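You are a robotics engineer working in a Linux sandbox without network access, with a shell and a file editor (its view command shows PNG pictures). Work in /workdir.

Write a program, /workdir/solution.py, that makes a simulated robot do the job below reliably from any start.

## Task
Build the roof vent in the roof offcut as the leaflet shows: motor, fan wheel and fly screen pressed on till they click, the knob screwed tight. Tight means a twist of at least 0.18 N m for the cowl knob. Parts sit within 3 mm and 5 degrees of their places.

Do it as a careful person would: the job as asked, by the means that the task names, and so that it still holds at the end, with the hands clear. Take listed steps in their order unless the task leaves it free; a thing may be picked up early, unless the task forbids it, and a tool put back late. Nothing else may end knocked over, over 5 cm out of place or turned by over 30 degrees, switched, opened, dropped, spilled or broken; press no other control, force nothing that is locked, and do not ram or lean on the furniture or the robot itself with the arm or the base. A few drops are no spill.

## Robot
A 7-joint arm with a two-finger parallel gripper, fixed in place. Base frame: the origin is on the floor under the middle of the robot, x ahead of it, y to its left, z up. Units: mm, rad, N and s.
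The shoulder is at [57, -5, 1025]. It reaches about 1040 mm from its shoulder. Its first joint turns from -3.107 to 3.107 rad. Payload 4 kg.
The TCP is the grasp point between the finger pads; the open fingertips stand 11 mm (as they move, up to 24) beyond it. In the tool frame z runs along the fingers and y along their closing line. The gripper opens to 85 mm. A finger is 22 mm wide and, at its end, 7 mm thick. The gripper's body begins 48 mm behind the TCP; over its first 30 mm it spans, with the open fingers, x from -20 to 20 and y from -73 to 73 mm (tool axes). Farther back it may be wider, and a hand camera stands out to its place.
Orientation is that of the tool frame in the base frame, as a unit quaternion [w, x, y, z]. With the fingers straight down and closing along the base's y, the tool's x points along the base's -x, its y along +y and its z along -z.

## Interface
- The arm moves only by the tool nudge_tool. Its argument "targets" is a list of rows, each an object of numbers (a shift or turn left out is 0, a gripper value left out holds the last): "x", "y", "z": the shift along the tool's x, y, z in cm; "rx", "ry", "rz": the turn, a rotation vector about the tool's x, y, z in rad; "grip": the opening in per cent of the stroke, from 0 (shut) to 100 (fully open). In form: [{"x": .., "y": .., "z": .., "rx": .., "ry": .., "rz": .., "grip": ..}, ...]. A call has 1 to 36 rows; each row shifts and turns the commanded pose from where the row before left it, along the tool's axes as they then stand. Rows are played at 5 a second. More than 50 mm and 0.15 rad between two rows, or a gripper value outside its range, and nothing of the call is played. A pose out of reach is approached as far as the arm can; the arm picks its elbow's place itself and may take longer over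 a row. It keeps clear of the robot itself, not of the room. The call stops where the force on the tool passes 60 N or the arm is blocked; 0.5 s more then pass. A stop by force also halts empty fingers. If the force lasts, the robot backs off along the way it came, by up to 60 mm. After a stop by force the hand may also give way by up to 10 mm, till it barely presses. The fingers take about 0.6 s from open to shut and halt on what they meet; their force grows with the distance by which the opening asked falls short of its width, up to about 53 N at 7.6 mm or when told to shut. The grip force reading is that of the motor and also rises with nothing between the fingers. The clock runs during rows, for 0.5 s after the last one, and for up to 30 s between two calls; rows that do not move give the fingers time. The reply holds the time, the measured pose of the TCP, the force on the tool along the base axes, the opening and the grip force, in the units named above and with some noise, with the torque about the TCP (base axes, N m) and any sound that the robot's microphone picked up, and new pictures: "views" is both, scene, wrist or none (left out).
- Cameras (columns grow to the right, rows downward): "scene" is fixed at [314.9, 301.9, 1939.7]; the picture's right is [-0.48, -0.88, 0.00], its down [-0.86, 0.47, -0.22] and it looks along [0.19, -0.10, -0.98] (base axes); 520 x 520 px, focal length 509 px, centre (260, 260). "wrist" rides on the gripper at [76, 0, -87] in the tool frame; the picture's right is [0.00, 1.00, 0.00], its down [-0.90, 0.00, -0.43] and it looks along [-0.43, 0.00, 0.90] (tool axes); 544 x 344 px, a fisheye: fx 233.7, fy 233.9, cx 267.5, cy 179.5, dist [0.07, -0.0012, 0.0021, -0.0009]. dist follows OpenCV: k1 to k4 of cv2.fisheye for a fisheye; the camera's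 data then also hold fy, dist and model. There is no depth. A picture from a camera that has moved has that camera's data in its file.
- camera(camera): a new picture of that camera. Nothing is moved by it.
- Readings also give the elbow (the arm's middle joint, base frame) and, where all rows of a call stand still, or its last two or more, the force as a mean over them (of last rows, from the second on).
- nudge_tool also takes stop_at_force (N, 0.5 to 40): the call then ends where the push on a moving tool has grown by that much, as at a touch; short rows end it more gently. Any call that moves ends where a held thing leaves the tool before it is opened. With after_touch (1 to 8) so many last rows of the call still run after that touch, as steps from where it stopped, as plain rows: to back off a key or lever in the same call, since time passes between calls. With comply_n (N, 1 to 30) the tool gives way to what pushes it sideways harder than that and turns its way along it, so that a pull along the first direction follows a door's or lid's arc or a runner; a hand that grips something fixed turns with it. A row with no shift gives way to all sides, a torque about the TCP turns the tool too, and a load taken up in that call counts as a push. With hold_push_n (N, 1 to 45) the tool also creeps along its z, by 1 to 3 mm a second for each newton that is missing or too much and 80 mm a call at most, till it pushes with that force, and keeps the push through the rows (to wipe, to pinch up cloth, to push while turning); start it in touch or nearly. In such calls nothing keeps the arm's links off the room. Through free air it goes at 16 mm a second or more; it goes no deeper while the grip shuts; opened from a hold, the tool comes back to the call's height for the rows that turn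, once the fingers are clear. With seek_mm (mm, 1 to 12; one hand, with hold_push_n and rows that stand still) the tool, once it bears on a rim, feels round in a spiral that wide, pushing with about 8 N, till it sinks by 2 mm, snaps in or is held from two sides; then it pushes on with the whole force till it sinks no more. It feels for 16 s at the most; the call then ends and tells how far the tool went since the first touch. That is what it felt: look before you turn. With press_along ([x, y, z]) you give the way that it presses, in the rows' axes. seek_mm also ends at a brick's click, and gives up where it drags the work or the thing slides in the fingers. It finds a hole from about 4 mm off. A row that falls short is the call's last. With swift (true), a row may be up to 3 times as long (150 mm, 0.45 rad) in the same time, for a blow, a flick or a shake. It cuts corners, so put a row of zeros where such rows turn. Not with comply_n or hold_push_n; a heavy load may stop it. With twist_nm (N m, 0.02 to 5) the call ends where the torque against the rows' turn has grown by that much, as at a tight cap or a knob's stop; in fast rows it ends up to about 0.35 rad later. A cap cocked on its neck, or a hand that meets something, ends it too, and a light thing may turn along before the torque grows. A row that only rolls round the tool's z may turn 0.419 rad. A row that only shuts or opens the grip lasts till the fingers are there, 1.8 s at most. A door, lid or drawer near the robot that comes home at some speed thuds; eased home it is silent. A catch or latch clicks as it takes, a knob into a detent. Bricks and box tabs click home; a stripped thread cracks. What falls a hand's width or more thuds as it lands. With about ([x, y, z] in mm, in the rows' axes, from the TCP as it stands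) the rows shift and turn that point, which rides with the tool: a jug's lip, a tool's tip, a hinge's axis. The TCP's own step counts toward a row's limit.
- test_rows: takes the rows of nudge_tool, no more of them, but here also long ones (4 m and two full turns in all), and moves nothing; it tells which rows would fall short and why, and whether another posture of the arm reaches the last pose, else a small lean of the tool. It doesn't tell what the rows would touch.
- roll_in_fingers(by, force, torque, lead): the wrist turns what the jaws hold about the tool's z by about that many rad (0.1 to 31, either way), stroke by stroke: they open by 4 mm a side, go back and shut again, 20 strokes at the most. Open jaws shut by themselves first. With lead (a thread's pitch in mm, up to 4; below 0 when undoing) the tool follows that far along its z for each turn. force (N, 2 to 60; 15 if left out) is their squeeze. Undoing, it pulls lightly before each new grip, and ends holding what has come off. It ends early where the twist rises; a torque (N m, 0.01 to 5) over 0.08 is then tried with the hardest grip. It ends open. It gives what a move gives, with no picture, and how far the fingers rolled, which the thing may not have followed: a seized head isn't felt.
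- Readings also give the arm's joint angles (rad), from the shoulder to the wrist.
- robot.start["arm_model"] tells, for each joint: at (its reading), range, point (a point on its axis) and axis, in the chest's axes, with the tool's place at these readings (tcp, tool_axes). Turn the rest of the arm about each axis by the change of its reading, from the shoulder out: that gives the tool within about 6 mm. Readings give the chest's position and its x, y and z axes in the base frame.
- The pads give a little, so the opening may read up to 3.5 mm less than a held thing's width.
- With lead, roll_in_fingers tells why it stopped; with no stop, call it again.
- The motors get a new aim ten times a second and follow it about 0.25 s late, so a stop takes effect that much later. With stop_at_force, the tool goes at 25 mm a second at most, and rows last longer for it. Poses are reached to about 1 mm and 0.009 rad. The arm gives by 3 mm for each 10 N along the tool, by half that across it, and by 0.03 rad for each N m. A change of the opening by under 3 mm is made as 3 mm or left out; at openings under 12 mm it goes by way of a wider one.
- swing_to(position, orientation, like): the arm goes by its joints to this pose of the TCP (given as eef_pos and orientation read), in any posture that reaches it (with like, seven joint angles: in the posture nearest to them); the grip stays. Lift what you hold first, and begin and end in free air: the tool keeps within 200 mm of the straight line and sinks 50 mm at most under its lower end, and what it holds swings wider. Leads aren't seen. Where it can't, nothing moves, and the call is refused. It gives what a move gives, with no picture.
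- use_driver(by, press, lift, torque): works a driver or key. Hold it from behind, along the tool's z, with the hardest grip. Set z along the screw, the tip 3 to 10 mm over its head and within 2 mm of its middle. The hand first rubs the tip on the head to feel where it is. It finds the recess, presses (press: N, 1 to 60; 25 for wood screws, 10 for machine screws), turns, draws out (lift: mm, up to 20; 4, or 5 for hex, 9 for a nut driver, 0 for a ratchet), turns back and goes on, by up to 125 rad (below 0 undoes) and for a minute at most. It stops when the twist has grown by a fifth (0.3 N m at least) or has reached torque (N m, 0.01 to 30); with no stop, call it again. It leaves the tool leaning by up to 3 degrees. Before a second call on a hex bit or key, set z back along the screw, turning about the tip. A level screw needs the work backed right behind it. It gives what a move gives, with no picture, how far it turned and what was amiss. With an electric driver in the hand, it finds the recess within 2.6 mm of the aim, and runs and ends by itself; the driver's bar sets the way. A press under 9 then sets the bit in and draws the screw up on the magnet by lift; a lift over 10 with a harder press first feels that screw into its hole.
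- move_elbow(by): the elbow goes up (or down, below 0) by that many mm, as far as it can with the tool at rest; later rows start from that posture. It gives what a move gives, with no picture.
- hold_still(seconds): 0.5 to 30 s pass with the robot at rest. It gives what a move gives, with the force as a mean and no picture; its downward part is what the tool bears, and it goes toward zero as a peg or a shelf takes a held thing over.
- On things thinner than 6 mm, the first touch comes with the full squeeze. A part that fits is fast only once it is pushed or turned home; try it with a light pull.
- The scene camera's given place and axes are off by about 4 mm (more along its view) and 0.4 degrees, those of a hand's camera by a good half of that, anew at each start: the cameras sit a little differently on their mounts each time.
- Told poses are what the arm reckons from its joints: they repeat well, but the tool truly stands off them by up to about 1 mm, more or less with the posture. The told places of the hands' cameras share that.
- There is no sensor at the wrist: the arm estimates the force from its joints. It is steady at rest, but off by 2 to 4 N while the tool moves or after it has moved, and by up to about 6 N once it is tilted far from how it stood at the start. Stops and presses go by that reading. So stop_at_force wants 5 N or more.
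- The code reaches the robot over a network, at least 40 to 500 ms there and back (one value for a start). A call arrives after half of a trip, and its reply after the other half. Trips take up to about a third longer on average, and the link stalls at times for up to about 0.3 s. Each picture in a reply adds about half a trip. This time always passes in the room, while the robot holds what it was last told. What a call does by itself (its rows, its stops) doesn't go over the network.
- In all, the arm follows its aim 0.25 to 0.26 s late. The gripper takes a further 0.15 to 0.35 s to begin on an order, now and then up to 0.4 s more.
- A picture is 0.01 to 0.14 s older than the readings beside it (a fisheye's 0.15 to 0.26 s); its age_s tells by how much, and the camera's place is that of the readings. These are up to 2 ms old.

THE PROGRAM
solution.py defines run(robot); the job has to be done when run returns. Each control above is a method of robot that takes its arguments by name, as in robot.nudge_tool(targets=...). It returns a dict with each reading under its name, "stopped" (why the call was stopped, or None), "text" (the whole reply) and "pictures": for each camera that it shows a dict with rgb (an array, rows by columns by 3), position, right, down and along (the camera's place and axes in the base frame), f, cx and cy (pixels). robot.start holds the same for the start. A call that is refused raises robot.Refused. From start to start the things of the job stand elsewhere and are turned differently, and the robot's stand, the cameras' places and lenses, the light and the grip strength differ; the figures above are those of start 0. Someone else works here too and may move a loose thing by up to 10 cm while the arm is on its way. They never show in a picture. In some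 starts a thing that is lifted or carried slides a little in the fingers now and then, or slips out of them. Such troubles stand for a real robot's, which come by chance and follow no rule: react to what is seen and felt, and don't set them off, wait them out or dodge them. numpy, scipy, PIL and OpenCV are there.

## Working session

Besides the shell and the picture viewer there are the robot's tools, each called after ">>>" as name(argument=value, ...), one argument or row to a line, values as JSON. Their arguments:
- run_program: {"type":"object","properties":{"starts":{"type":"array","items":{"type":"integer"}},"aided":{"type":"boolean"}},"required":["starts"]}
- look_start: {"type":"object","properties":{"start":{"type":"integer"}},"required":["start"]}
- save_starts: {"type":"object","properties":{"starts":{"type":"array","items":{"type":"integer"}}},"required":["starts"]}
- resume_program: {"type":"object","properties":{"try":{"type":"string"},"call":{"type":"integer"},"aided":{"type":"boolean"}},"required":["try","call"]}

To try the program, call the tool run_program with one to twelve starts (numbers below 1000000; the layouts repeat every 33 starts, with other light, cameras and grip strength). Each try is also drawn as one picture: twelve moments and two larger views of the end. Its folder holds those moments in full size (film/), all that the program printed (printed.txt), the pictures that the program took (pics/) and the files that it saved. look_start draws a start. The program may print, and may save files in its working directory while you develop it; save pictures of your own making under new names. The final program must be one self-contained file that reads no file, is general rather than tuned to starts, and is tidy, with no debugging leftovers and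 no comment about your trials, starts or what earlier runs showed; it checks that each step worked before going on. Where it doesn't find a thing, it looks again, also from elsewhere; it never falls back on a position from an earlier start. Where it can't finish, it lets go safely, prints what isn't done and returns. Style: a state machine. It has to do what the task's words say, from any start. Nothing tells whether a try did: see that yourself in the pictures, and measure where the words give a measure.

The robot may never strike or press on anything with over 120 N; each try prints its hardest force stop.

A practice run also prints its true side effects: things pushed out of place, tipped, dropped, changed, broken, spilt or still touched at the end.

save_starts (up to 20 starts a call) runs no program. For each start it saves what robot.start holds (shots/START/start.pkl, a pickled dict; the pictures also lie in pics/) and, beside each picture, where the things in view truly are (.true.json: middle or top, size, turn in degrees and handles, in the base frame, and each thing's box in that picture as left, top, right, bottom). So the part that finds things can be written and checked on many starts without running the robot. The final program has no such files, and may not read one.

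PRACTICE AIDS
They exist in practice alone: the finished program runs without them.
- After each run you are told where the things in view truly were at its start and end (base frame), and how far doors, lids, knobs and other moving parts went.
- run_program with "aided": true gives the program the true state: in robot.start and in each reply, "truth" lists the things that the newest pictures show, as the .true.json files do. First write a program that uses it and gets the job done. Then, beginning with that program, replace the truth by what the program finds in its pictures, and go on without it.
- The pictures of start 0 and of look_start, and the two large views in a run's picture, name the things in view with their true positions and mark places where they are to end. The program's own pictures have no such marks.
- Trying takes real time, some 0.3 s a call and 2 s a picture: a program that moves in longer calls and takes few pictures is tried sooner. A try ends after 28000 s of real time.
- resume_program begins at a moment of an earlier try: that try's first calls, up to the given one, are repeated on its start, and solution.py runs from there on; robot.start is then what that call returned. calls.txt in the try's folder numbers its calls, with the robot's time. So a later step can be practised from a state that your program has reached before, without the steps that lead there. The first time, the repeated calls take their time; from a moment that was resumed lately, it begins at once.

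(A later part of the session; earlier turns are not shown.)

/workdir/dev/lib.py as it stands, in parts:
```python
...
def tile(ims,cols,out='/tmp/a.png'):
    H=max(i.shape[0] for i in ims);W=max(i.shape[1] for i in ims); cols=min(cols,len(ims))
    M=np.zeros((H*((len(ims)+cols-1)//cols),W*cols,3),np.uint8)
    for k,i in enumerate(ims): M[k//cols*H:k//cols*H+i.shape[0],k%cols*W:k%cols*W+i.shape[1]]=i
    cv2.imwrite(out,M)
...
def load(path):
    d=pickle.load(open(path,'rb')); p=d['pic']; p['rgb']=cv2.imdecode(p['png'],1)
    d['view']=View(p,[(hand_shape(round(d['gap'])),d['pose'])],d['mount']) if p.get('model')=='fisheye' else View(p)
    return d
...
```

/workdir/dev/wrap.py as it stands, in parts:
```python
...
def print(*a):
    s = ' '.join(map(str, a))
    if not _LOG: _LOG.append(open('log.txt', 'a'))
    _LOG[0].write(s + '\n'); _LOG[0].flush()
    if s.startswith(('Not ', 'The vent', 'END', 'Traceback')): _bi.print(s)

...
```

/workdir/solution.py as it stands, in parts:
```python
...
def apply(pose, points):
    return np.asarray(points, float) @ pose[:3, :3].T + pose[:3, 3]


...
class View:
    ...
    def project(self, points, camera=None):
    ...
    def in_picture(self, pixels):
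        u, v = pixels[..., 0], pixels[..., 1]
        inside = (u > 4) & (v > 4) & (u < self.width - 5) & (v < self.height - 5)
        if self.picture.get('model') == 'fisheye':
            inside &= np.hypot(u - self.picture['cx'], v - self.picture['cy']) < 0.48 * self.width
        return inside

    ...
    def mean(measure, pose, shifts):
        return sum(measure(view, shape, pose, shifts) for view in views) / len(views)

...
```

>>> run_program(
  starts=[1000,1001,1002,1003,1004,1005,1006,1007,1008,1009,1010,1011],
)

```text
start 1000: the program ran to its end; ended at 556 s after 331 calls; force stops 0; side effects: none; picture: runs/037_start1000/film.png
truly, at the start (base frame, mm): square seal middle [503.0, 429.0, 854.0], turned -106.0 degrees; vent body middle [706.0, 508.0, 876.0], turned 53.0 degrees; vent cowl middle [681.0, -109.0, 870.0], turned -79.0 degrees; fan motor middle [487.0, 23.0, 864.0], turned 12.0 degrees; fan wheel middle [476.0, 130.0, 861.0], turned -170.0 degrees; fly screen middle [487.0, -94.0, 886.0], turned -131.0 degrees; cowl knob middle [522.0, -226.0, 859.0], turned 157.0 degrees; roof offcut middle [665.0, 150.0, 870.0], turned -90.0 degrees
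truly, at the end (base frame, mm): vent body middle [665.0, 150.0, 908.0], turned -1.0 degrees; vent cowl middle [666.0, 151.0, 967.0], turned -60.0 degrees; cowl knob middle [665.0, 150.0, 997.0], turned -169.0 degrees; roof offcut middle [665.0, 150.0, 870.0], turned -90.0 degrees; vent leaflet middle [899.0, 150.0, 983.0], turned -90.0 degrees
The vent is built; the knob took a twist of 0.51 N m.

start 1001: the program ran to its end; ended at 724 s after 338 calls; force stops 0; side effects: none; picture: runs/037_start1001/film.png
truly, at the start (base frame, mm): square seal middle [554.0, 444.0, 854.0], turned -5.0 degrees; vent body middle [769.0, 479.0, 876.0], turned -59.0 degrees; vent cowl middle [682.0, -72.0, 870.0], turned -88.0 degrees; fan motor middle [584.0, -226.0, 864.0], turned 14.0 degrees; fan wheel middle [483.0, 54.0, 861.0], turned 174.0 degrees; fly screen middle [474.0, -271.0, 886.0], turned -168.0 degrees; cowl knob middle [487.0, -81.0, 859.0], turned -20.0 degrees
truly, at the end (base frame, mm): vent body middle [665.0, 150.0, 908.0], turned -91.0 degrees; vent cowl middle [665.0, 151.0, 967.0], turned -66.0 degrees; cowl knob middle [665.0, 150.0, 997.0], turned -8.0 degrees; roof offcut middle [665.0, 150.0, 870.0], turned -90.0 degrees; vent leaflet middle [899.0, 150.0, 983.0], turned -90.0 degrees
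The vent is built; the knob took a twist of 0.42 N m.

start 1002: the program ran to its end; ended at 582 s after 334 calls; force stops 0; side effects: none; picture: runs/037_start1002/film.png
truly, at the start (base frame, mm): square seal middle [445.0, 429.0, 854.0], turned -86.0 degrees; vent body middle [633.0, 400.0, 876.0], turned -1.0 degrees; vent cowl middle [626.0, -61.0, 870.0], turned -91.0 degrees; fan motor middle [467.0, 223.0, 864.0], turned 110.0 degrees; fan wheel middle [440.0, 87.0, 861.0], turned 75.0 degrees; fly screen middle [414.0, -67.0, 886.0], turned 92.0 degrees; cowl knob middle [652.0, -229.0, 859.0], turned 62.0 degrees
truly, at the end (base frame, mm): vent body middle [615.0, 150.0, 908.0], turned -1.0 degrees; vent cowl middle [615.0, 149.0, 967.0], turned -69.0 degrees; cowl knob middle [615.0, 150.0, 997.0], turned 53.0 degrees; roof offcut middle [615.0, 150.0, 870.0], turned -90.0 degrees; vent leaflet middle [849.0, 150.0, 983.0], turned -90.0 degrees
The vent is built; the knob took a twist of 0.59 N m.

start 1003: the program ran to its end; ended at 655 s after 327 calls; force stops 0; side effects: none; picture: runs/037_start1003/film.png
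truly, at the start (base frame, mm): square seal middle [399.0, 450.0, 854.0], turned -91.0 degrees; vent body middle [589.0, 631.0, 876.0], turned 32.0 degrees; vent cowl middle [574.0, -2.0, 870.0], turned 156.0 degrees; fan motor middle [387.0, 135.0, 864.0], turned -14.0 degrees; fan wheel middle [382.0, 258.0, 861.0], turned -82.0 degrees; fly screen middle [370.0, 16.0, 886.0], turned -85.0 degrees; cowl knob middle [347.0, -145.0, 859.0], turned -87.0 degrees; roof offcut middle [565.0, 250.0, 870.0], turned -90.0 degrees
truly, at the end (base frame, mm): vent body middle [565.0, 250.0, 908.0], turned -1.0 degrees; vent cowl middle [566.0, 250.0, 967.0], turned 178.0 degrees; cowl knob middle [565.0, 250.0, 997.0], turned -62.0 degrees; roof offcut middle [565.0, 250.0, 870.0], turned -90.0 degrees; vent leaflet middle [799.0, 250.0, 983.0], turned -90.0 degrees
fly screen: it is not where it was
The vent is built; the knob took a twist of 0.51 N m.

start 1004: the program ran to its end; ended at 574 s after 340 calls; force stops 0; side effects: none; picture: runs/037_start1004/film.png
truly, at the start (base frame, mm): square seal middle [570.0, 393.0, 854.0], turned -178.0 degrees; vent body middle [741.0, 354.0, 876.0], turned -86.0 degrees; vent cowl middle [742.0, -165.0, 870.0], turned -79.0 degrees; fan motor middle [550.0, 32.0, 864.0], turned -144.0 degrees; fan wheel middle [536.0, 217.0, 861.0], turned -95.0 degrees; fly screen middle [566.0, -101.0, 886.0], turned -85.0 degrees; cowl knob middle [577.0, -220.0, 859.0], turned -121.0 degrees
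truly, at the end (base frame, mm): vent body middle [715.0, 100.0, 908.0], turned -91.0 degrees; vent cowl middle [715.0, 99.0, 967.0], turned -61.0 degrees; cowl knob middle [715.0, 100.0, 997.0], turned -84.0 degrees; roof offcut middle [715.0, 100.0, 870.0], turned -90.0 degrees; vent leaflet middle [949.0, 100.0, 983.0], turned -90.0 degrees
square seal: it has been moved
square seal: it is not where it was
The vent is built; the knob took a twist of 0.47 N m.

start 1005: the program ran to its end; ended at 590 s after 350 calls; force stops 0; side effects: none; picture: runs/037_start1005/film.png
truly, at the start (base frame, mm): square seal middle [557.0, 445.0, 854.0], turned -39.0 degrees; vent body middle [772.0, 469.0, 876.0], turned -3.0 degrees; vent cowl middle [750.0, -100.0, 870.0], turned -90.0 degrees; fan motor middle [504.0, 131.0, 864.0], turned -169.0 degrees; fan wheel middle [531.0, 263.0, 861.0], turned 164.0 degrees; fly screen middle [580.0, -57.0, 886.0], turned -4.0 degrees; cowl knob middle [688.0, -246.0, 859.0], turned 61.0 degrees
truly, at the end (base frame, mm): vent body middle [715.0, 150.0, 908.0], turned -1.0 degrees; vent cowl middle [715.0, 150.0, 967.0], turned -68.0 degrees; cowl knob middle [715.0, 150.0, 997.0], turned 69.0 degrees; roof offcut middle [715.0, 150.0, 870.0], turned -90.0 degrees; vent leaflet middle [949.0, 150.0, 983.0], turned -90.0 degrees
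The vent is built; the knob took a twist of 0.36 N m.

start 1006: the program ran to its end; ended at 612 s after 334 calls; force stops 0; side effects: none; picture: runs/037_start1006/film.png
truly, at the start (base frame, mm): square seal middle [494.0, 319.0, 854.0], turned 63.0 degrees; vent body middle [695.0, 441.0, 876.0], turned -110.0 degrees; vent cowl middle [638.0, -259.0, 870.0], turned -9.0 degrees; fan motor middle [487.0, -52.0, 864.0], turned 89.0 degrees; fan wheel middle [356.0, 51.0, 861.0], turned -63.0 degrees; fly screen middle [436.0, -342.0, 886.0], turned 67.0 degrees; cowl knob middle [404.0, -166.0, 859.0], turned 165.0 degrees
truly, at the end (base frame, mm): vent body middle [564.0, 100.0, 908.0], turned -180.0 degrees; vent cowl middle [564.0, 99.0, 967.0], turned 36.0 degrees; cowl knob middle [564.0, 100.0, 997.0], turned -166.0 degrees; vent leaflet middle [784.0, 90.0, 983.0], turned -91.0 degrees; roof offcut middle [565.0, 100.0, 870.0], turned -90.0 degrees
The vent is built; the knob took a twist of 0.38 N m.

start 1007: the program ran to its end; ended at 642 s after 375 calls; force stops 0; side effects: none; picture: runs/037_start1007/film.png
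truly, at the start (base frame, mm): square seal middle [394.0, 529.0, 854.0], turned 92.0 degrees; vent body middle [584.0, 584.0, 876.0], turned -53.0 degrees; vent cowl middle [553.0, 7.0, 870.0], turned -85.0 degrees; fan motor middle [400.0, 225.0, 864.0], turned 42.0 degrees; fan wheel middle [365.0, 331.0, 861.0], turned 27.0 degrees; fly screen middle [374.0, 36.0, 886.0], turned -89.0 degrees; cowl knob middle [391.0, 160.0, 859.0], turned 41.0 degrees; roof offcut middle [565.0, 300.0, 870.0], turned -90.0 degrees
truly, at the end (base frame, mm): vent body middle [565.0, 300.0, 908.0], turned -91.0 degrees; vent cowl middle [565.0, 299.0, 967.0], turned -63.0 degrees; cowl knob middle [565.0, 300.0, 997.0], turned 31.0 degrees; roof offcut middle [565.0, 300.0, 870.0], turned -90.0 degrees; vent leaflet middle [799.0, 300.0, 983.0], turned -90.0 degrees
fly screen: it slipped out of the fingers
The vent is built; the knob took a twist of 0.62 N m.

start 1008: the program ran to its end; ended at 743 s after 338 calls; force stops 0; side effects: none; picture: runs/037_start1008/film.png
truly, at the start (base frame, mm): square seal middle [565.0, 423.0, 854.0], turned -1.0 degrees; vent body middle [785.0, 478.0, 876.0], turned -18.0 degrees; vent cowl middle [741.0, -188.0, 870.0], turned -176.0 degrees; fan motor middle [499.0, 37.0, 864.0], turned -178.0 degrees; fan wheel middle [477.0, 179.0, 861.0], turned -4.0 degrees; fly screen middle [550.0, -72.0, 886.0], turned 89.0 degrees; cowl knob middle [510.0, -179.0, 859.0], turned -117.0 degrees; roof offcut middle [665.0, 150.0, 870.0], turned -90.0 degrees
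truly, at the end (base frame, mm): vent body middle [665.0, 150.0, 908.0], turned 0.0 degrees; vent cowl middle [665.0, 150.0, 967.0], turned -150.0 degrees; cowl knob middle [665.0, 150.0, 997.0], turned -118.0 degrees; roof offcut middle [665.0, 150.0, 870.0], turned -90.0 degrees; vent leaflet middle [891.0, 138.0, 983.0], turned -88.0 degrees
The vent is built; the knob took a twist of 0.47 N m.

start 1009: the program ran to its end; ended at 574 s after 318 calls; force stops 0; side effects: none; picture: runs/037_start1009/film.png
truly, at the start (base frame, mm): square seal middle [419.0, 392.0, 854.0], turned 56.0 degrees; vent body middle [609.0, 374.0, 876.0], turned -177.0 degrees; vent cowl middle [591.0, -193.0, 870.0], turned -90.0 degrees; fan motor middle [371.0, 18.0, 864.0], turned 53.0 degrees; fan wheel middle [376.0, 196.0, 861.0], turned -81.0 degrees; fly screen middle [411.0, -124.0, 886.0], turned -87.0 degrees; cowl knob middle [417.0, -279.0, 859.0], turned 60.0 degrees; roof offcut middle [565.0, 100.0, 870.0], turned -90.0 degrees
truly, at the end (base frame, mm): vent body middle [565.0, 100.0, 908.0], turned 179.0 degrees; vent cowl middle [565.0, 101.0, 967.0], turned -68.0 degrees; cowl knob middle [565.0, 100.0, 997.0], turned 115.0 degrees; roof offcut middle [565.0, 100.0, 870.0], turned -90.0 degrees; vent leaflet middle [797.0, 92.0, 983.0], turned -90.0 degrees
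The vent is built; the knob took a twist of 0.47 N m.

start 1010: the program ran to its end; ended at 707 s after 417 calls; force stops 0; side effects: none; picture: runs/037_start1010/film.png
truly, at the start (base frame, mm): square seal middle [450.0, 496.0, 854.0], turned 170.0 degrees; vent body middle [629.0, 408.0, 876.0], turned -100.0 degrees; vent cowl middle [646.0, -66.0, 870.0], turned 93.0 degrees; fan motor middle [418.0, 237.0, 864.0], turned 45.0 degrees; fan wheel middle [430.0, 76.0, 861.0], turned 83.0 degrees; fly screen middle [432.0, -122.0, 886.0], turned -84.0 degrees; cowl knob middle [656.0, -243.0, 859.0], turned -85.0 degrees; roof offcut middle [615.0, 150.0, 870.0], turned -90.0 degrees
truly, at the end (base frame, mm): vent body middle [615.0, 150.0, 908.0], turned -91.0 degrees; vent cowl middle [615.0, 151.0, 967.0], turned 117.0 degrees; cowl knob middle [615.0, 150.0, 997.0], turned -76.0 degrees; roof offcut middle [615.0, 150.0, 870.0], turned -90.0 degrees; vent leaflet middle [849.0, 150.0, 983.0], turned -90.0 degrees
square seal: it slipped out of the fingers
fan motor: it slipped out of the fingers
fan motor: it slipped out of the fingers
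The vent is built; the knob took a twist of 0.52 N m.

start 1011: the program ran to its end; ended at 807 s after 436 calls; force stops 0; side effects: none; picture: runs/037_start1011/film.png
truly, at the start (base frame, mm): square seal middle [495.0, 494.0, 854.0], turned -120.0 degrees; vent body middle [685.0, 394.0, 876.0], turned 5.0 degrees; vent cowl middle [711.0, -164.0, 870.0], turned -96.0 degrees; fan motor middle [607.0, -28.0, 864.0], turned 99.0 degrees; fan wheel middle [482.0, 257.0, 861.0], turned 80.0 degrees; fly screen middle [500.0, -60.0, 886.0], turned -4.0 degrees; cowl knob middle [508.0, -201.0, 859.0], turned 104.0 degrees; roof offcut middle [665.0, 150.0, 870.0], turned -90.0 degrees
truly, at the end (base frame, mm): square seal middle [665.0, 150.0, 894.0], turned 180.0 degrees; vent body middle [665.0, 150.0, 908.0], turned -1.0 degrees; vent cowl middle [665.0, 149.0, 967.0], turned -75.0 degrees; fly screen middle [665.0, 150.0, 962.0], turned 19.0 degrees; cowl knob middle [665.0, 150.0, 997.0], turned 136.0 degrees; roof offcut middle [665.0, 150.0, 870.0], turned -90.0 degrees; vent leaflet middle [881.0, 160.0, 983.0], turned -89.0 degrees
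square seal: it slipped out of the fingers
fan motor: it slipped out of the fingers
fan motor: it slipped out of the fingers
The vent is built; the knob took a twist of 0.39 N m.
```

```bash
cd /workdir; python3 - <<'E'
import glob,json,pickle
for lay in (16,18,19,21):
    for s in glob.glob('shots/*'):
        n=int(s.split('/')[1])
        if n%33==lay:
            for f in glob.glob(s+'/pics/*.true.json'):
                t=json.load(open(f)); t=t['things'] if isinstance(t,dict) else t
                for x in t:
                    if 'leaflet' in x['name']: print(lay,n,x.get('centre') or x.get('middle'),x.get('yaw'))
    for r in sorted(glob.glob('runs/03[456]*')+glob.glob('runs/028*')):
        n=int(r.split('start')[1])
        if n%33==lay:
            out=[]
            for f in sorted(glob.glob(r+'/v*.pkl')):
                t=pickle.load(open(f,'rb'))['truth'].get('vent leaflet')
                if t and (not out or out[-1][1:]!=(t['centre'],t['yaw'])): out.append((f[-7:-4],t['centre'],t['yaw']))
            print(lay,r,out)
E
```

```text
16 379 [784.0, 90.0, 983.0] -91.0
16 379 [784.0, 90.0, 983.0] -91.0
16 runs/034_start214 [('003', [784.0, 90.0, 983.0], -91.0)]
18 runs/034_start216 [('003', [891.0, 138.0, 983.0], -88.0)]
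19 52 [797.0, 92.0, 983.0] -90.0
19 52 [797.0, 92.0, 983.0] -90.0
19 382 [797.0, 92.0, 983.0] -90.0
19 382 [797.0, 92.0, 983.0] -90.0
19 runs/034_start217 [('003', [797.0, 92.0, 983.0], -90.0)]
21 runs/034_start219 [('003', [881.0, 160.0, 983.0], -89.0)]
```

View /workdir/runs/037_start1011/film.png

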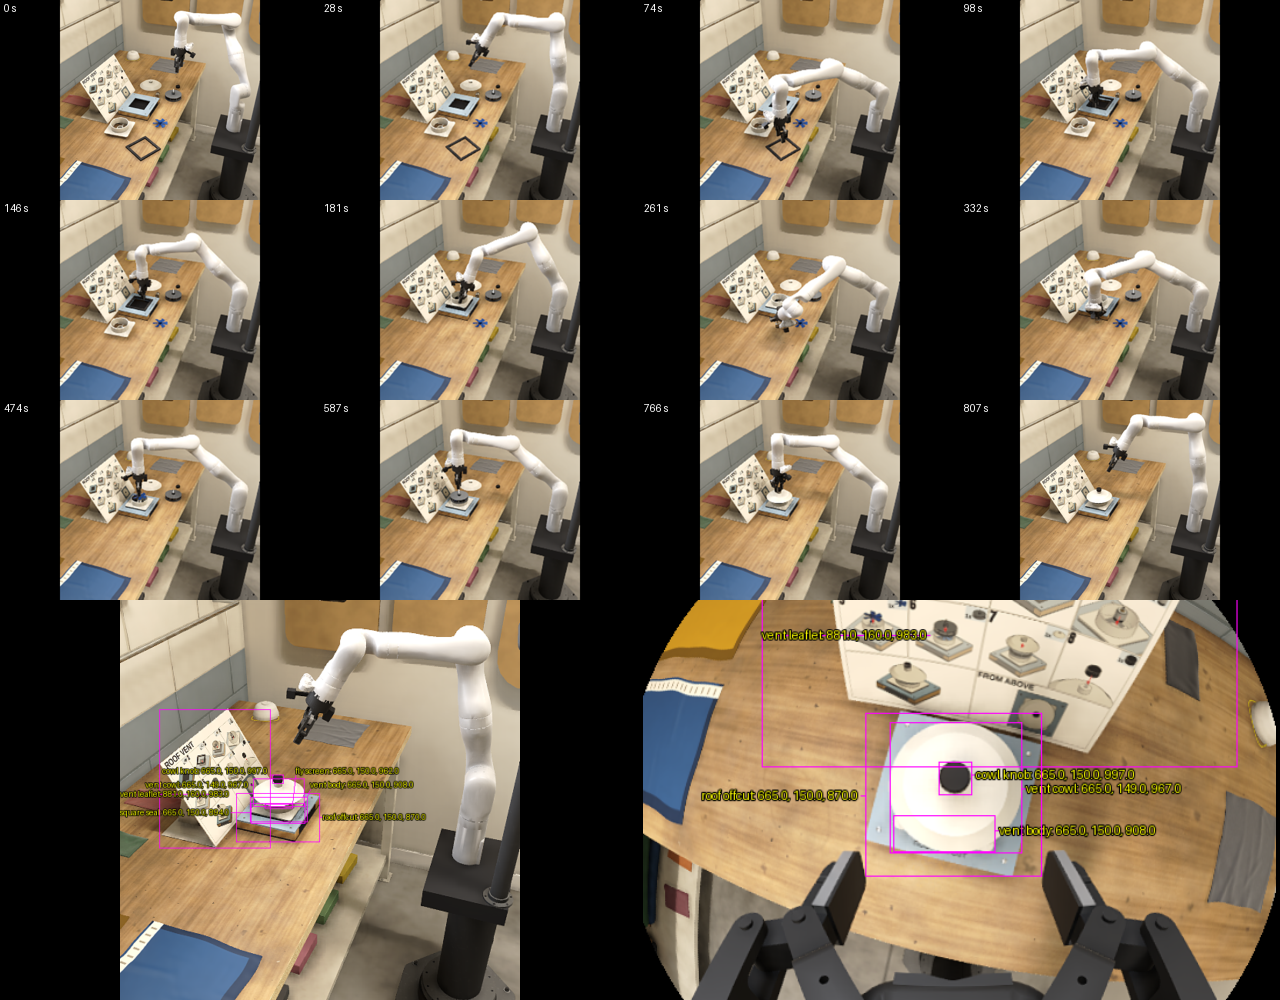

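```bash
cd /workdir; cp solution.py dev/final_037.py; ls runs/037_start1000/pics | grep wrist.png | head -12; python3 - <<'E'
exec(open('/workdir/dev/lib.py').read())
# rectify the leaflet from the wrist pictures of a logged run
best=[]
for r in ('035_start230','035_start225','034_start218','034_start211'):
  for f in sorted(glob.glob(f'runs/{r}/v0[0-9]*.pkl')):
    d=pickle.load(open(f,'rb'))
    if 'leaflet' not in d['things'] or d['pic'].get('model')!='fisheye': continue
    d=load(f); v=d['view']; L=d['things']['leaflet']
    u,w=np.meshgrid(np.linspace(210,-210,14),np.linspace(1,0,10)); P=apply(L,np.dstack([149*w,u,265*w]))
    px=v.project(P); ok=v.in_picture(px)
    if ok.mean()>0.6: best.append((cv2.contourArea(cv2.convexHull(px[ok].astype(np.float32)))*ok.mean()**2,f))
best.sort(reverse=True); print(best[:5]); ims=[]
for _,f in best[:1]+best[8:9]:
    d=load(f); v=d['view']; L=d['things']['leaflet']
    u,w=np.meshgrid(np.linspace(210,-210,840),np.linspace(1,0,608)); px=v.project(apply(L,np.dstack([149*w,u,265*w])))
    ims.append(cv2.remap(v.picture['rgb'][:,:,::-1],px.astype(np.float32),None,cv2.INTER_CUBIC))
tile(ims,2)
E
```

```text
000_wrist.png
007_wrist.png
010_wrist.png
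012_wrist.png
015_wrist.png
017_wrist.png
022_wrist.png
031_wrist.png
034_wrist.png
038_wrist.png
044_wrist.png
047_wrist.png
[(np.float64(12786.100376249706), 'runs/035_start230/v027.pkl'), (np.float64(11103.441407319506), 'runs/035_start230/v029.pkl'), (np.float64(9728.80835161332), 'runs/035_start230/v028.pkl')]
```

View /tmp/a.png

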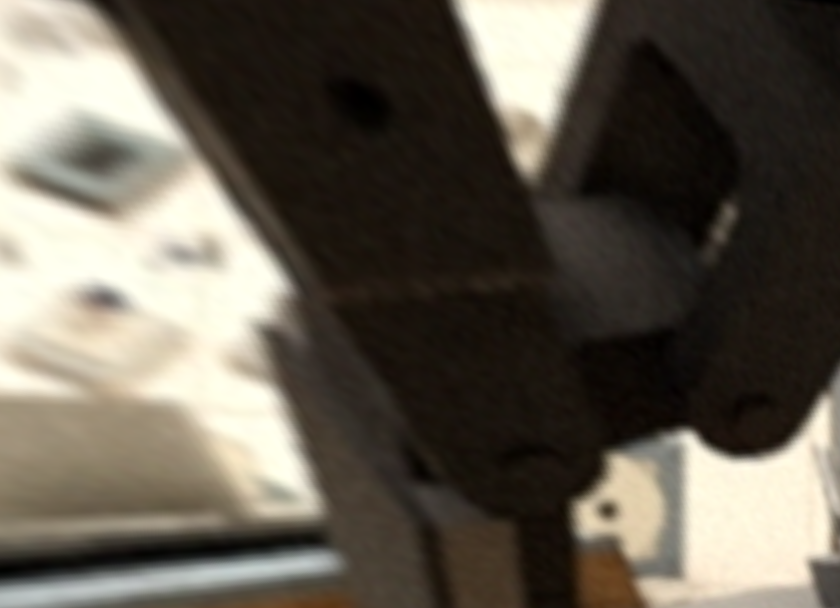

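```bash
cd /workdir; ls *.png /tmp/*leaf* dev/*.png 2>/dev/null; ls runs/003*/ runs/003*/pics | head -30; python3 - <<'E'
import cv2,glob,numpy as np
fs=sorted(glob.glob('/workdir/runs/003*/pics/*wrist.png'))[:6]
print(fs)
ims=[cv2.imread(f) for f in fs]
if ims:
    while len(ims)<6: ims.append(ims[0]*0)
    cv2.imwrite('/tmp/a.png',np.vstack([np.hstack(ims[:3]),np.hstack(ims[3:6])]))
E
```

```text
/tmp/leaf.py
runs/003_start0/:
body0.pkl
body1.pkl
body2.pkl
body3.pkl
body4.pkl
calls.txt
cowl0.pkl
cowl1.pkl
cowl2.pkl
cowl3.pkl
cowl4.pkl
film.png
knob0.pkl
knob1.pkl
knob2.pkl
knob3.pkl
knob4.pkl
leaf0.pkl
motor0.pkl
motor1.pkl
motor2.pkl
motor3.pkl
motor4.pkl
offcut0.pkl
offcut1.pkl
offcut2.pkl
offcut3.pkl
offcut4.pkl
printed.txt
[]ls: cannot access 'runs/003*/pics': No such file or directory
```

View /tmp/a.png

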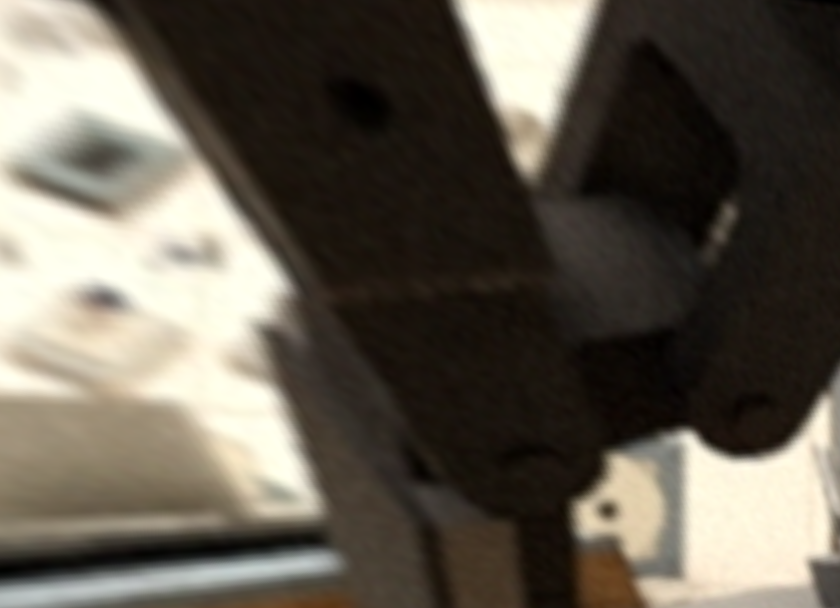

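```bash
cd /workdir; ls runs/*/leaf*; python3 - <<'E'
import pickle,cv2,glob,numpy as np
ims=[]
def find(o):
    if isinstance(o,np.ndarray) and o.ndim==3: ims.append(o)
    elif isinstance(o,dict): [find(v) for v in o.values()]
    elif isinstance(o,(list,tuple)): [find(v) for v in o]
for f in sorted(glob.glob('runs/*/leaf*.pkl')): find(pickle.load(open(f,'rb')))
ims=[i for i in ims if i.shape[1]==544]; print(len(ims))
cv2.imwrite('/tmp/a.png',cv2.resize(ims[0][:,:,::-1],None,fx=2.8,fy=2.8,interpolation=cv2.INTER_CUBIC))
E
```

```text
runs/003_start0/leaf0.pkl
runs/004_start0/leaf0.pkl
runs/004_start0/leaf1.pkl
runs/004_start0/leaf2.pkl
runs/004_start0/leaf3.pkl
runs/004_start0/leaf4.pkl
runs/004_start0/leaf5.pkl
7
```

View /tmp/a.png

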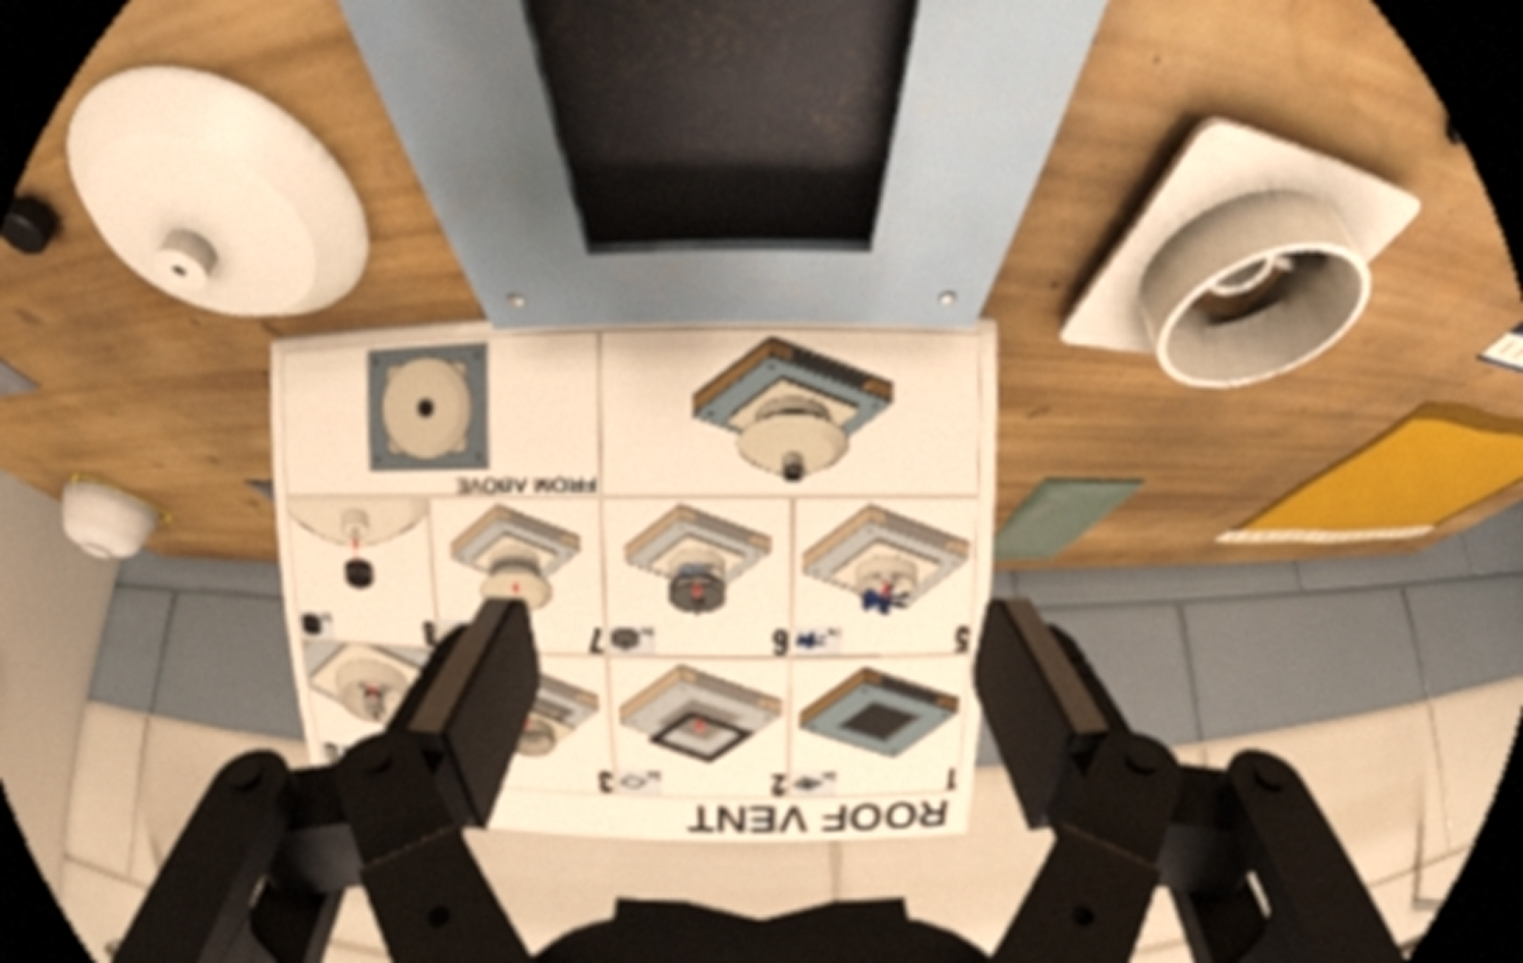

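>>> run_program(
  starts=[1012,1013,1014,1015,1016,1017,1018,1019,1020,1021,1022,1023],
)

```text
start 1012: the program ran to its end; ended at 651 s after 337 calls; force stops 0; side effects: none; picture: runs/038_start1012/film.png
truly, at the start (base frame, mm): square seal middle [505.0, 483.0, 854.0], turned 126.0 degrees; vent body middle [715.0, 572.0, 876.0], turned -150.0 degrees; vent cowl middle [650.0, -50.0, 870.0], turned -90.0 degrees; fan motor middle [455.0, 106.0, 864.0], turned 107.0 degrees; fan wheel middle [425.0, 248.0, 861.0], turned -146.0 degrees; fly screen middle [449.0, -72.0, 886.0], turned -26.0 degrees; cowl knob middle [490.0, -224.0, 859.0], turned 61.0 degrees
truly, at the end (base frame, mm): square seal middle [615.0, 200.0, 894.0], turned 90.0 degrees; vent body middle [615.0, 200.0, 908.0], turned 89.0 degrees; vent cowl middle [614.0, 201.0, 967.0], turned -69.0 degrees; cowl knob middle [615.0, 200.0, 997.0], turned 100.0 degrees; roof offcut middle [615.0, 200.0, 870.0], turned -90.0 degrees; vent leaflet middle [849.0, 200.0, 983.0], turned -90.0 degrees
The vent is built; the knob took a twist of 0.34 N m.

start 1013: the program ran to its end; ended at 648 s after 332 calls; force stops 0; side effects: none; picture: runs/038_start1013/film.png
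truly, at the start (base frame, mm): square seal middle [491.0, 398.0, 854.0], turned -27.0 degrees; vent body middle [695.0, 435.0, 876.0], turned 159.0 degrees; vent cowl middle [650.0, -150.0, 870.0], turned -90.0 degrees; fan motor middle [430.0, 9.0, 864.0], turned 13.0 degrees; fan wheel middle [426.0, 152.0, 861.0], turned -48.0 degrees; fly screen middle [639.0, -369.0, 886.0], turned -53.0 degrees; cowl knob middle [469.0, -221.0, 859.0], turned -61.0 degrees; roof offcut middle [615.0, 100.0, 870.0], turned -90.0 degrees
truly, at the end (base frame, mm): vent body middle [615.0, 100.0, 908.0], turned 90.0 degrees; vent cowl middle [616.0, 101.0, 967.0], turned -67.0 degrees; cowl knob middle [615.0, 100.0, 997.0], turned -44.0 degrees; roof offcut middle [615.0, 100.0, 870.0], turned -90.0 degrees; vent leaflet middle [849.0, 100.0, 983.0], turned -90.0 degrees
The vent is built; the knob took a twist of 0.51 N m.

start 1014: the program ran to its end; ended at 715 s after 363 calls; force stops 0; side effects: none; picture: runs/038_start1014/film.png
truly, at the start (base frame, mm): square seal middle [437.0, 506.0, 854.0], turned -92.0 degrees; vent body middle [622.0, 525.0, 876.0], turned 109.0 degrees; vent cowl middle [657.0, -156.0, 870.0], turned -93.0 degrees; fan motor middle [527.0, 386.0, 864.0], turned -165.0 degrees; fan wheel middle [483.0, -78.0, 861.0], turned 9.0 degrees; fly screen middle [415.0, 93.0, 886.0], turned 35.0 degrees; cowl knob middle [550.0, 17.0, 859.0], turned 94.0 degrees; roof offcut middle [615.0, 200.0, 870.0], turned -90.0 degrees
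truly, at the end (base frame, mm): vent body middle [615.0, 200.0, 908.0], turned 89.0 degrees; vent cowl middle [615.0, 201.0, 967.0], turned -48.0 degrees; cowl knob middle [615.0, 200.0, 997.0], turned 86.0 degrees; roof offcut middle [615.0, 200.0, 870.0], turned -90.0 degrees; vent leaflet middle [840.0, 289.0, 983.0], turned -92.0 degrees
fan motor: it is not where it was
The vent is built; the knob took a twist of 0.50 N m.

start 1015: the program ran to its end; ended at 575 s after 327 calls; force stops 0; side effects: none; picture: runs/038_start1015/film.png
truly, at the start (base frame, mm): square seal middle [377.0, 589.0, 854.0], turned 179.0 degrees; vent body middle [546.0, 466.0, 876.0], turned -99.0 degrees; vent cowl middle [678.0, -81.0, 870.0], turned -74.0 degrees; fan motor middle [323.0, 158.0, 864.0], turned -6.0 degrees; fan wheel middle [317.0, 245.0, 861.0], turned 166.0 degrees; fly screen middle [388.0, 12.0, 886.0], turned 56.0 degrees; cowl knob middle [514.0, 30.0, 859.0], turned 60.0 degrees; roof offcut middle [515.0, 250.0, 870.0], turned -90.0 degrees; vent leaflet middle [749.0, 250.0, 983.0], turned -90.0 degrees
truly, at the end (base frame, mm): square seal middle [515.0, 250.0, 894.0], turned 90.0 degrees; vent body middle [515.0, 250.0, 908.0], turned -91.0 degrees; vent cowl middle [515.0, 251.0, 967.0], turned -34.0 degrees; cowl knob middle [515.0, 250.0, 997.0], turned 64.0 degrees; roof offcut middle [515.0, 250.0, 870.0], turned -90.0 degrees; vent leaflet middle [749.0, 250.0, 983.0], turned -90.0 degrees
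The vent is built; the knob took a twist of 0.74 N m.

start 1016: the program ran to its end; ended at 565 s after 332 calls; force stops 0; side effects: none; picture: runs/038_start1016/film.png
truly, at the start (base frame, mm): square seal middle [133.0, 618.0, 854.0], turned 127.0 degrees; vent body middle [292.0, 733.0, 876.0], turned 153.0 degrees; vent cowl middle [715.0, 138.0, 870.0], turned 149.0 degrees; fan motor middle [402.0, 152.0, 864.0], turned 130.0 degrees; fan wheel middle [246.0, 297.0, 861.0], turned 46.0 degrees; fly screen middle [523.0, 224.0, 886.0], turned -68.0 degrees; cowl knob middle [345.0, 216.0, 859.0], turned 127.0 degrees; roof offcut middle [400.0, 399.0, 870.0], turned -45.0 degrees
truly, at the end (base frame, mm): square seal middle [400.0, 399.0, 894.0], turned 45.0 degrees; vent body middle [400.0, 399.0, 908.0], turned 134.0 degrees; vent cowl middle [399.0, 400.0, 967.0], turned -166.0 degrees; cowl knob middle [400.0, 399.0, 997.0], turned 122.0 degrees; roof offcut middle [400.0, 399.0, 870.0], turned -45.0 degrees; vent leaflet middle [575.0, 548.0, 983.0], turned -46.0 degrees
vent body: it is not where it was
The vent is built; the knob took a twist of 0.56 N m.

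start 1017: the program ran to its end; ended at 1030 s after 384 calls; force stops 0; side effects: none; picture: runs/038_start1017/film.png
truly, at the start (base frame, mm): square seal middle [517.0, 456.0, 854.0], turned 24.0 degrees; vent body middle [738.0, 511.0, 876.0], turned 121.0 degrees; vent cowl middle [742.0, -219.0, 870.0], turned 70.0 degrees; fan motor middle [426.0, -10.0, 864.0], turned -175.0 degrees; fan wheel middle [484.0, 256.0, 861.0], turned 125.0 degrees; fly screen middle [528.0, -40.0, 886.0], turned -90.0 degrees; cowl knob middle [469.0, -185.0, 859.0], turned 11.0 degrees
truly, at the end (base frame, mm): vent body middle [664.0, 149.0, 908.0], turned 90.0 degrees; vent cowl middle [742.0, -219.0, 870.0], turned 70.0 degrees; fan motor middle [664.0, 149.0, 909.0], turned 127.0 degrees; fan wheel middle [484.0, 256.0, 861.0], turned 125.0 degrees; fly screen middle [528.0, -40.0, 886.0], turned -90.0 degrees; cowl knob middle [469.0, -185.0, 859.0], turned 11.0 degrees; roof offcut middle [665.0, 150.0, 870.0], turned -90.0 degrees; vent leaflet middle [888.0, 146.0, 983.0], turned -88.0 degrees
fan motor: it is not in its place
fan motor: it was not seen for certain
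fan motor: it was not seen for certain
fan motor: it was not seen for certain
fan motor: it was not seen for certain
fan motor: it was not seen for certain
fan motor: it was not seen for certain
fan motor: it was not seen for certain
fan motor: it was not seen for certain
fan motor: it was not seen for certain
fan motor: it was not seen for certain
fan motor: it was not seen for certain
fan motor: it was not seen for certain
fan motor: it is not where it was
fan motor: it was not seen for certain
fan motor: it was not seen for certain
Not done (it was not seen for certain): fan motor, fan wheel, fly screen, vent cowl, cowl knob

start 1018: the program ran to its end; ended at 674 s after 331 calls; force stops 0; side effects: none; picture: runs/038_start1018/film.png
truly, at the start (base frame, mm): square seal middle [479.0, 424.0, 854.0], turned -94.0 degrees; vent body middle [709.0, 490.0, 876.0], turned 61.0 degrees; vent cowl middle [668.0, -254.0, 870.0], turned -59.0 degrees; fan motor middle [452.0, 274.0, 864.0], turned 137.0 degrees; fan wheel middle [424.0, 159.0, 861.0], turned 31.0 degrees; fly screen middle [443.0, -60.0, 886.0], turned -95.0 degrees; cowl knob middle [441.0, -186.0, 859.0], turned -32.0 degrees; roof offcut middle [615.0, 150.0, 870.0], turned -90.0 degrees
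truly, at the end (base frame, mm): vent body middle [615.0, 150.0, 908.0], turned 89.0 degrees; vent cowl middle [615.0, 149.0, 967.0], turned -14.0 degrees; cowl knob middle [615.0, 150.0, 997.0], turned -6.0 degrees; roof offcut middle [615.0, 150.0, 870.0], turned -90.0 degrees; vent leaflet middle [842.0, 148.0, 983.0], turned -90.0 degrees
The vent is built; the knob took a twist of 0.37 N m.

start 1019: the program ran to its end; ended at 583 s after 335 calls; force stops 0; side effects: none; picture: runs/038_start1019/film.png
truly, at the start (base frame, mm): square seal middle [475.0, 427.0, 854.0], turned -69.0 degrees; vent body middle [665.0, 403.0, 876.0], turned 92.0 degrees; vent cowl middle [671.0, -268.0, 870.0], turned -66.0 degrees; fan motor middle [527.0, 286.0, 864.0], turned 126.0 degrees; fan wheel middle [434.0, 156.0, 861.0], turned 3.0 degrees; fly screen middle [459.0, -161.0, 886.0], turned 22.0 degrees; cowl knob middle [659.0, -63.0, 859.0], turned 30.0 degrees; roof offcut middle [615.0, 100.0, 870.0], turned -90.0 degrees
truly, at the end (base frame, mm): vent body middle [615.0, 100.0, 908.0], turned 89.0 degrees; vent cowl middle [615.0, 101.0, 967.0], turned -21.0 degrees; cowl knob middle [615.0, 100.0, 997.0], turned 98.0 degrees; roof offcut middle [615.0, 100.0, 870.0], turned -90.0 degrees; vent leaflet middle [849.0, 100.0, 983.0], turned -90.0 degrees
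fly screen: it has been moved
fly screen: it is not where it was
The vent is built; the knob took a twist of 0.45 N m.

start 1020: the program ran to its end; ended at 543 s after 308 calls; force stops 0; side effects: none; picture: runs/038_start1020/film.png
truly, at the start (base frame, mm): square seal middle [508.0, 438.0, 854.0], turned 178.0 degrees; vent body middle [705.0, 487.0, 876.0], turned -16.0 degrees; vent cowl middle [647.0, -126.0, 870.0], turned -92.0 degrees; fan motor middle [436.0, 6.0, 864.0], turned -8.0 degrees; fan wheel middle [442.0, 111.0, 861.0], turned -105.0 degrees; fly screen middle [478.0, -124.0, 886.0], turned 0.0 degrees; cowl knob middle [454.0, -234.0, 859.0], turned 108.0 degrees; roof offcut middle [615.0, 150.0, 870.0], turned -90.0 degrees; vent leaflet middle [849.0, 150.0, 983.0], turned -90.0 degrees
truly, at the end (base frame, mm): vent body middle [616.0, 150.0, 908.0], turned -90.0 degrees; vent cowl middle [615.0, 151.0, 967.0], turned -69.0 degrees; cowl knob middle [616.0, 150.0, 997.0], turned 141.0 degrees; roof offcut middle [615.0, 150.0, 870.0], turned -90.0 degrees; vent leaflet middle [849.0, 150.0, 983.0], turned -90.0 degrees
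The vent is built; the knob took a twist of 0.33 N m.

start 1021: the program ran to its end; ended at 717 s after 370 calls; force stops 0; side effects: none; picture: runs/038_start1021/film.png
truly, at the start (base frame, mm): square seal middle [460.0, 593.0, 854.0], turned -167.0 degrees; vent body middle [651.0, 516.0, 876.0], turned -101.0 degrees; vent cowl middle [610.0, -139.0, 870.0], turned -11.0 degrees; fan motor middle [450.0, 238.0, 864.0], turned -2.0 degrees; fan wheel middle [429.0, 423.0, 861.0], turned 151.0 degrees; fly screen middle [415.0, -74.0, 886.0], turned 176.0 degrees; cowl knob middle [428.0, 185.0, 859.0], turned 170.0 degrees; roof offcut middle [615.0, 250.0, 870.0], turned -90.0 degrees
truly, at the end (base frame, mm): vent body middle [615.0, 250.0, 908.0], turned -91.0 degrees; vent cowl middle [615.0, 249.0, 967.0], turned 33.0 degrees; cowl knob middle [615.0, 250.0, 997.0], turned 162.0 degrees; roof offcut middle [615.0, 250.0, 870.0], turned -90.0 degrees; vent leaflet middle [849.0, 250.0, 983.0], turned -90.0 degrees
vent body: it is not where it was
fan motor: it slipped out of the fingers
The vent is built; the knob took a twist of 0.43 N m.

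start 1022: the program ran to its end; ended at 613 s after 353 calls; force stops 0; side effects: none; picture: runs/038_start1022/film.png
truly, at the start (base frame, mm): square seal middle [448.0, 571.0, 854.0], turned -131.0 degrees; vent body middle [649.0, 536.0, 876.0], turned 174.0 degrees; vent cowl middle [572.0, -140.0, 870.0], turned 8.0 degrees; fan motor middle [449.0, 24.0, 864.0], turned -120.0 degrees; fan wheel middle [421.0, 336.0, 861.0], turned -58.0 degrees; fly screen middle [611.0, 38.0, 886.0], turned 9.0 degrees; cowl knob middle [420.0, 121.0, 859.0], turned 125.0 degrees
truly, at the end (base frame, mm): vent body middle [615.0, 300.0, 908.0], turned 179.0 degrees; vent cowl middle [615.0, 300.0, 967.0], turned 52.0 degrees; cowl knob middle [615.0, 300.0, 997.0], turned 136.0 degrees; roof offcut middle [615.0, 300.0, 870.0], turned -90.0 degrees; vent leaflet middle [847.0, 341.0, 983.0], turned -89.0 degrees
fan motor: it has been moved
fan motor: it is not where it was
The vent is built; the knob took a twist of 0.35 N m.

start 1023: the program ran to its end; ended at 648 s after 339 calls; force stops 0; side effects: none; picture: runs/038_start1023/film.png
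truly, at the start (base frame, mm): square seal middle [538.0, 534.0, 854.0], turned -139.0 degrees; vent body middle [730.0, 446.0, 876.0], turned -4.0 degrees; vent cowl middle [700.0, -50.0, 870.0], turned -90.0 degrees; fan motor middle [500.0, 353.0, 864.0], turned -106.0 degrees; fan wheel middle [492.0, 48.0, 861.0], turned -179.0 degrees; fly screen middle [464.0, -100.0, 886.0], turned 158.0 degrees; cowl knob middle [670.0, -170.0, 859.0], turned 87.0 degrees
truly, at the end (base frame, mm): vent body middle [665.0, 200.0, 908.0], turned -1.0 degrees; vent cowl middle [664.0, 199.0, 967.0], turned -69.0 degrees; cowl knob middle [665.0, 200.0, 997.0], turned 90.0 degrees; roof offcut middle [665.0, 200.0, 870.0], turned -90.0 degrees; vent leaflet middle [897.0, 130.0, 983.0], turned -90.0 degrees
The vent is built; the knob took a twist of 0.44 N m.
```

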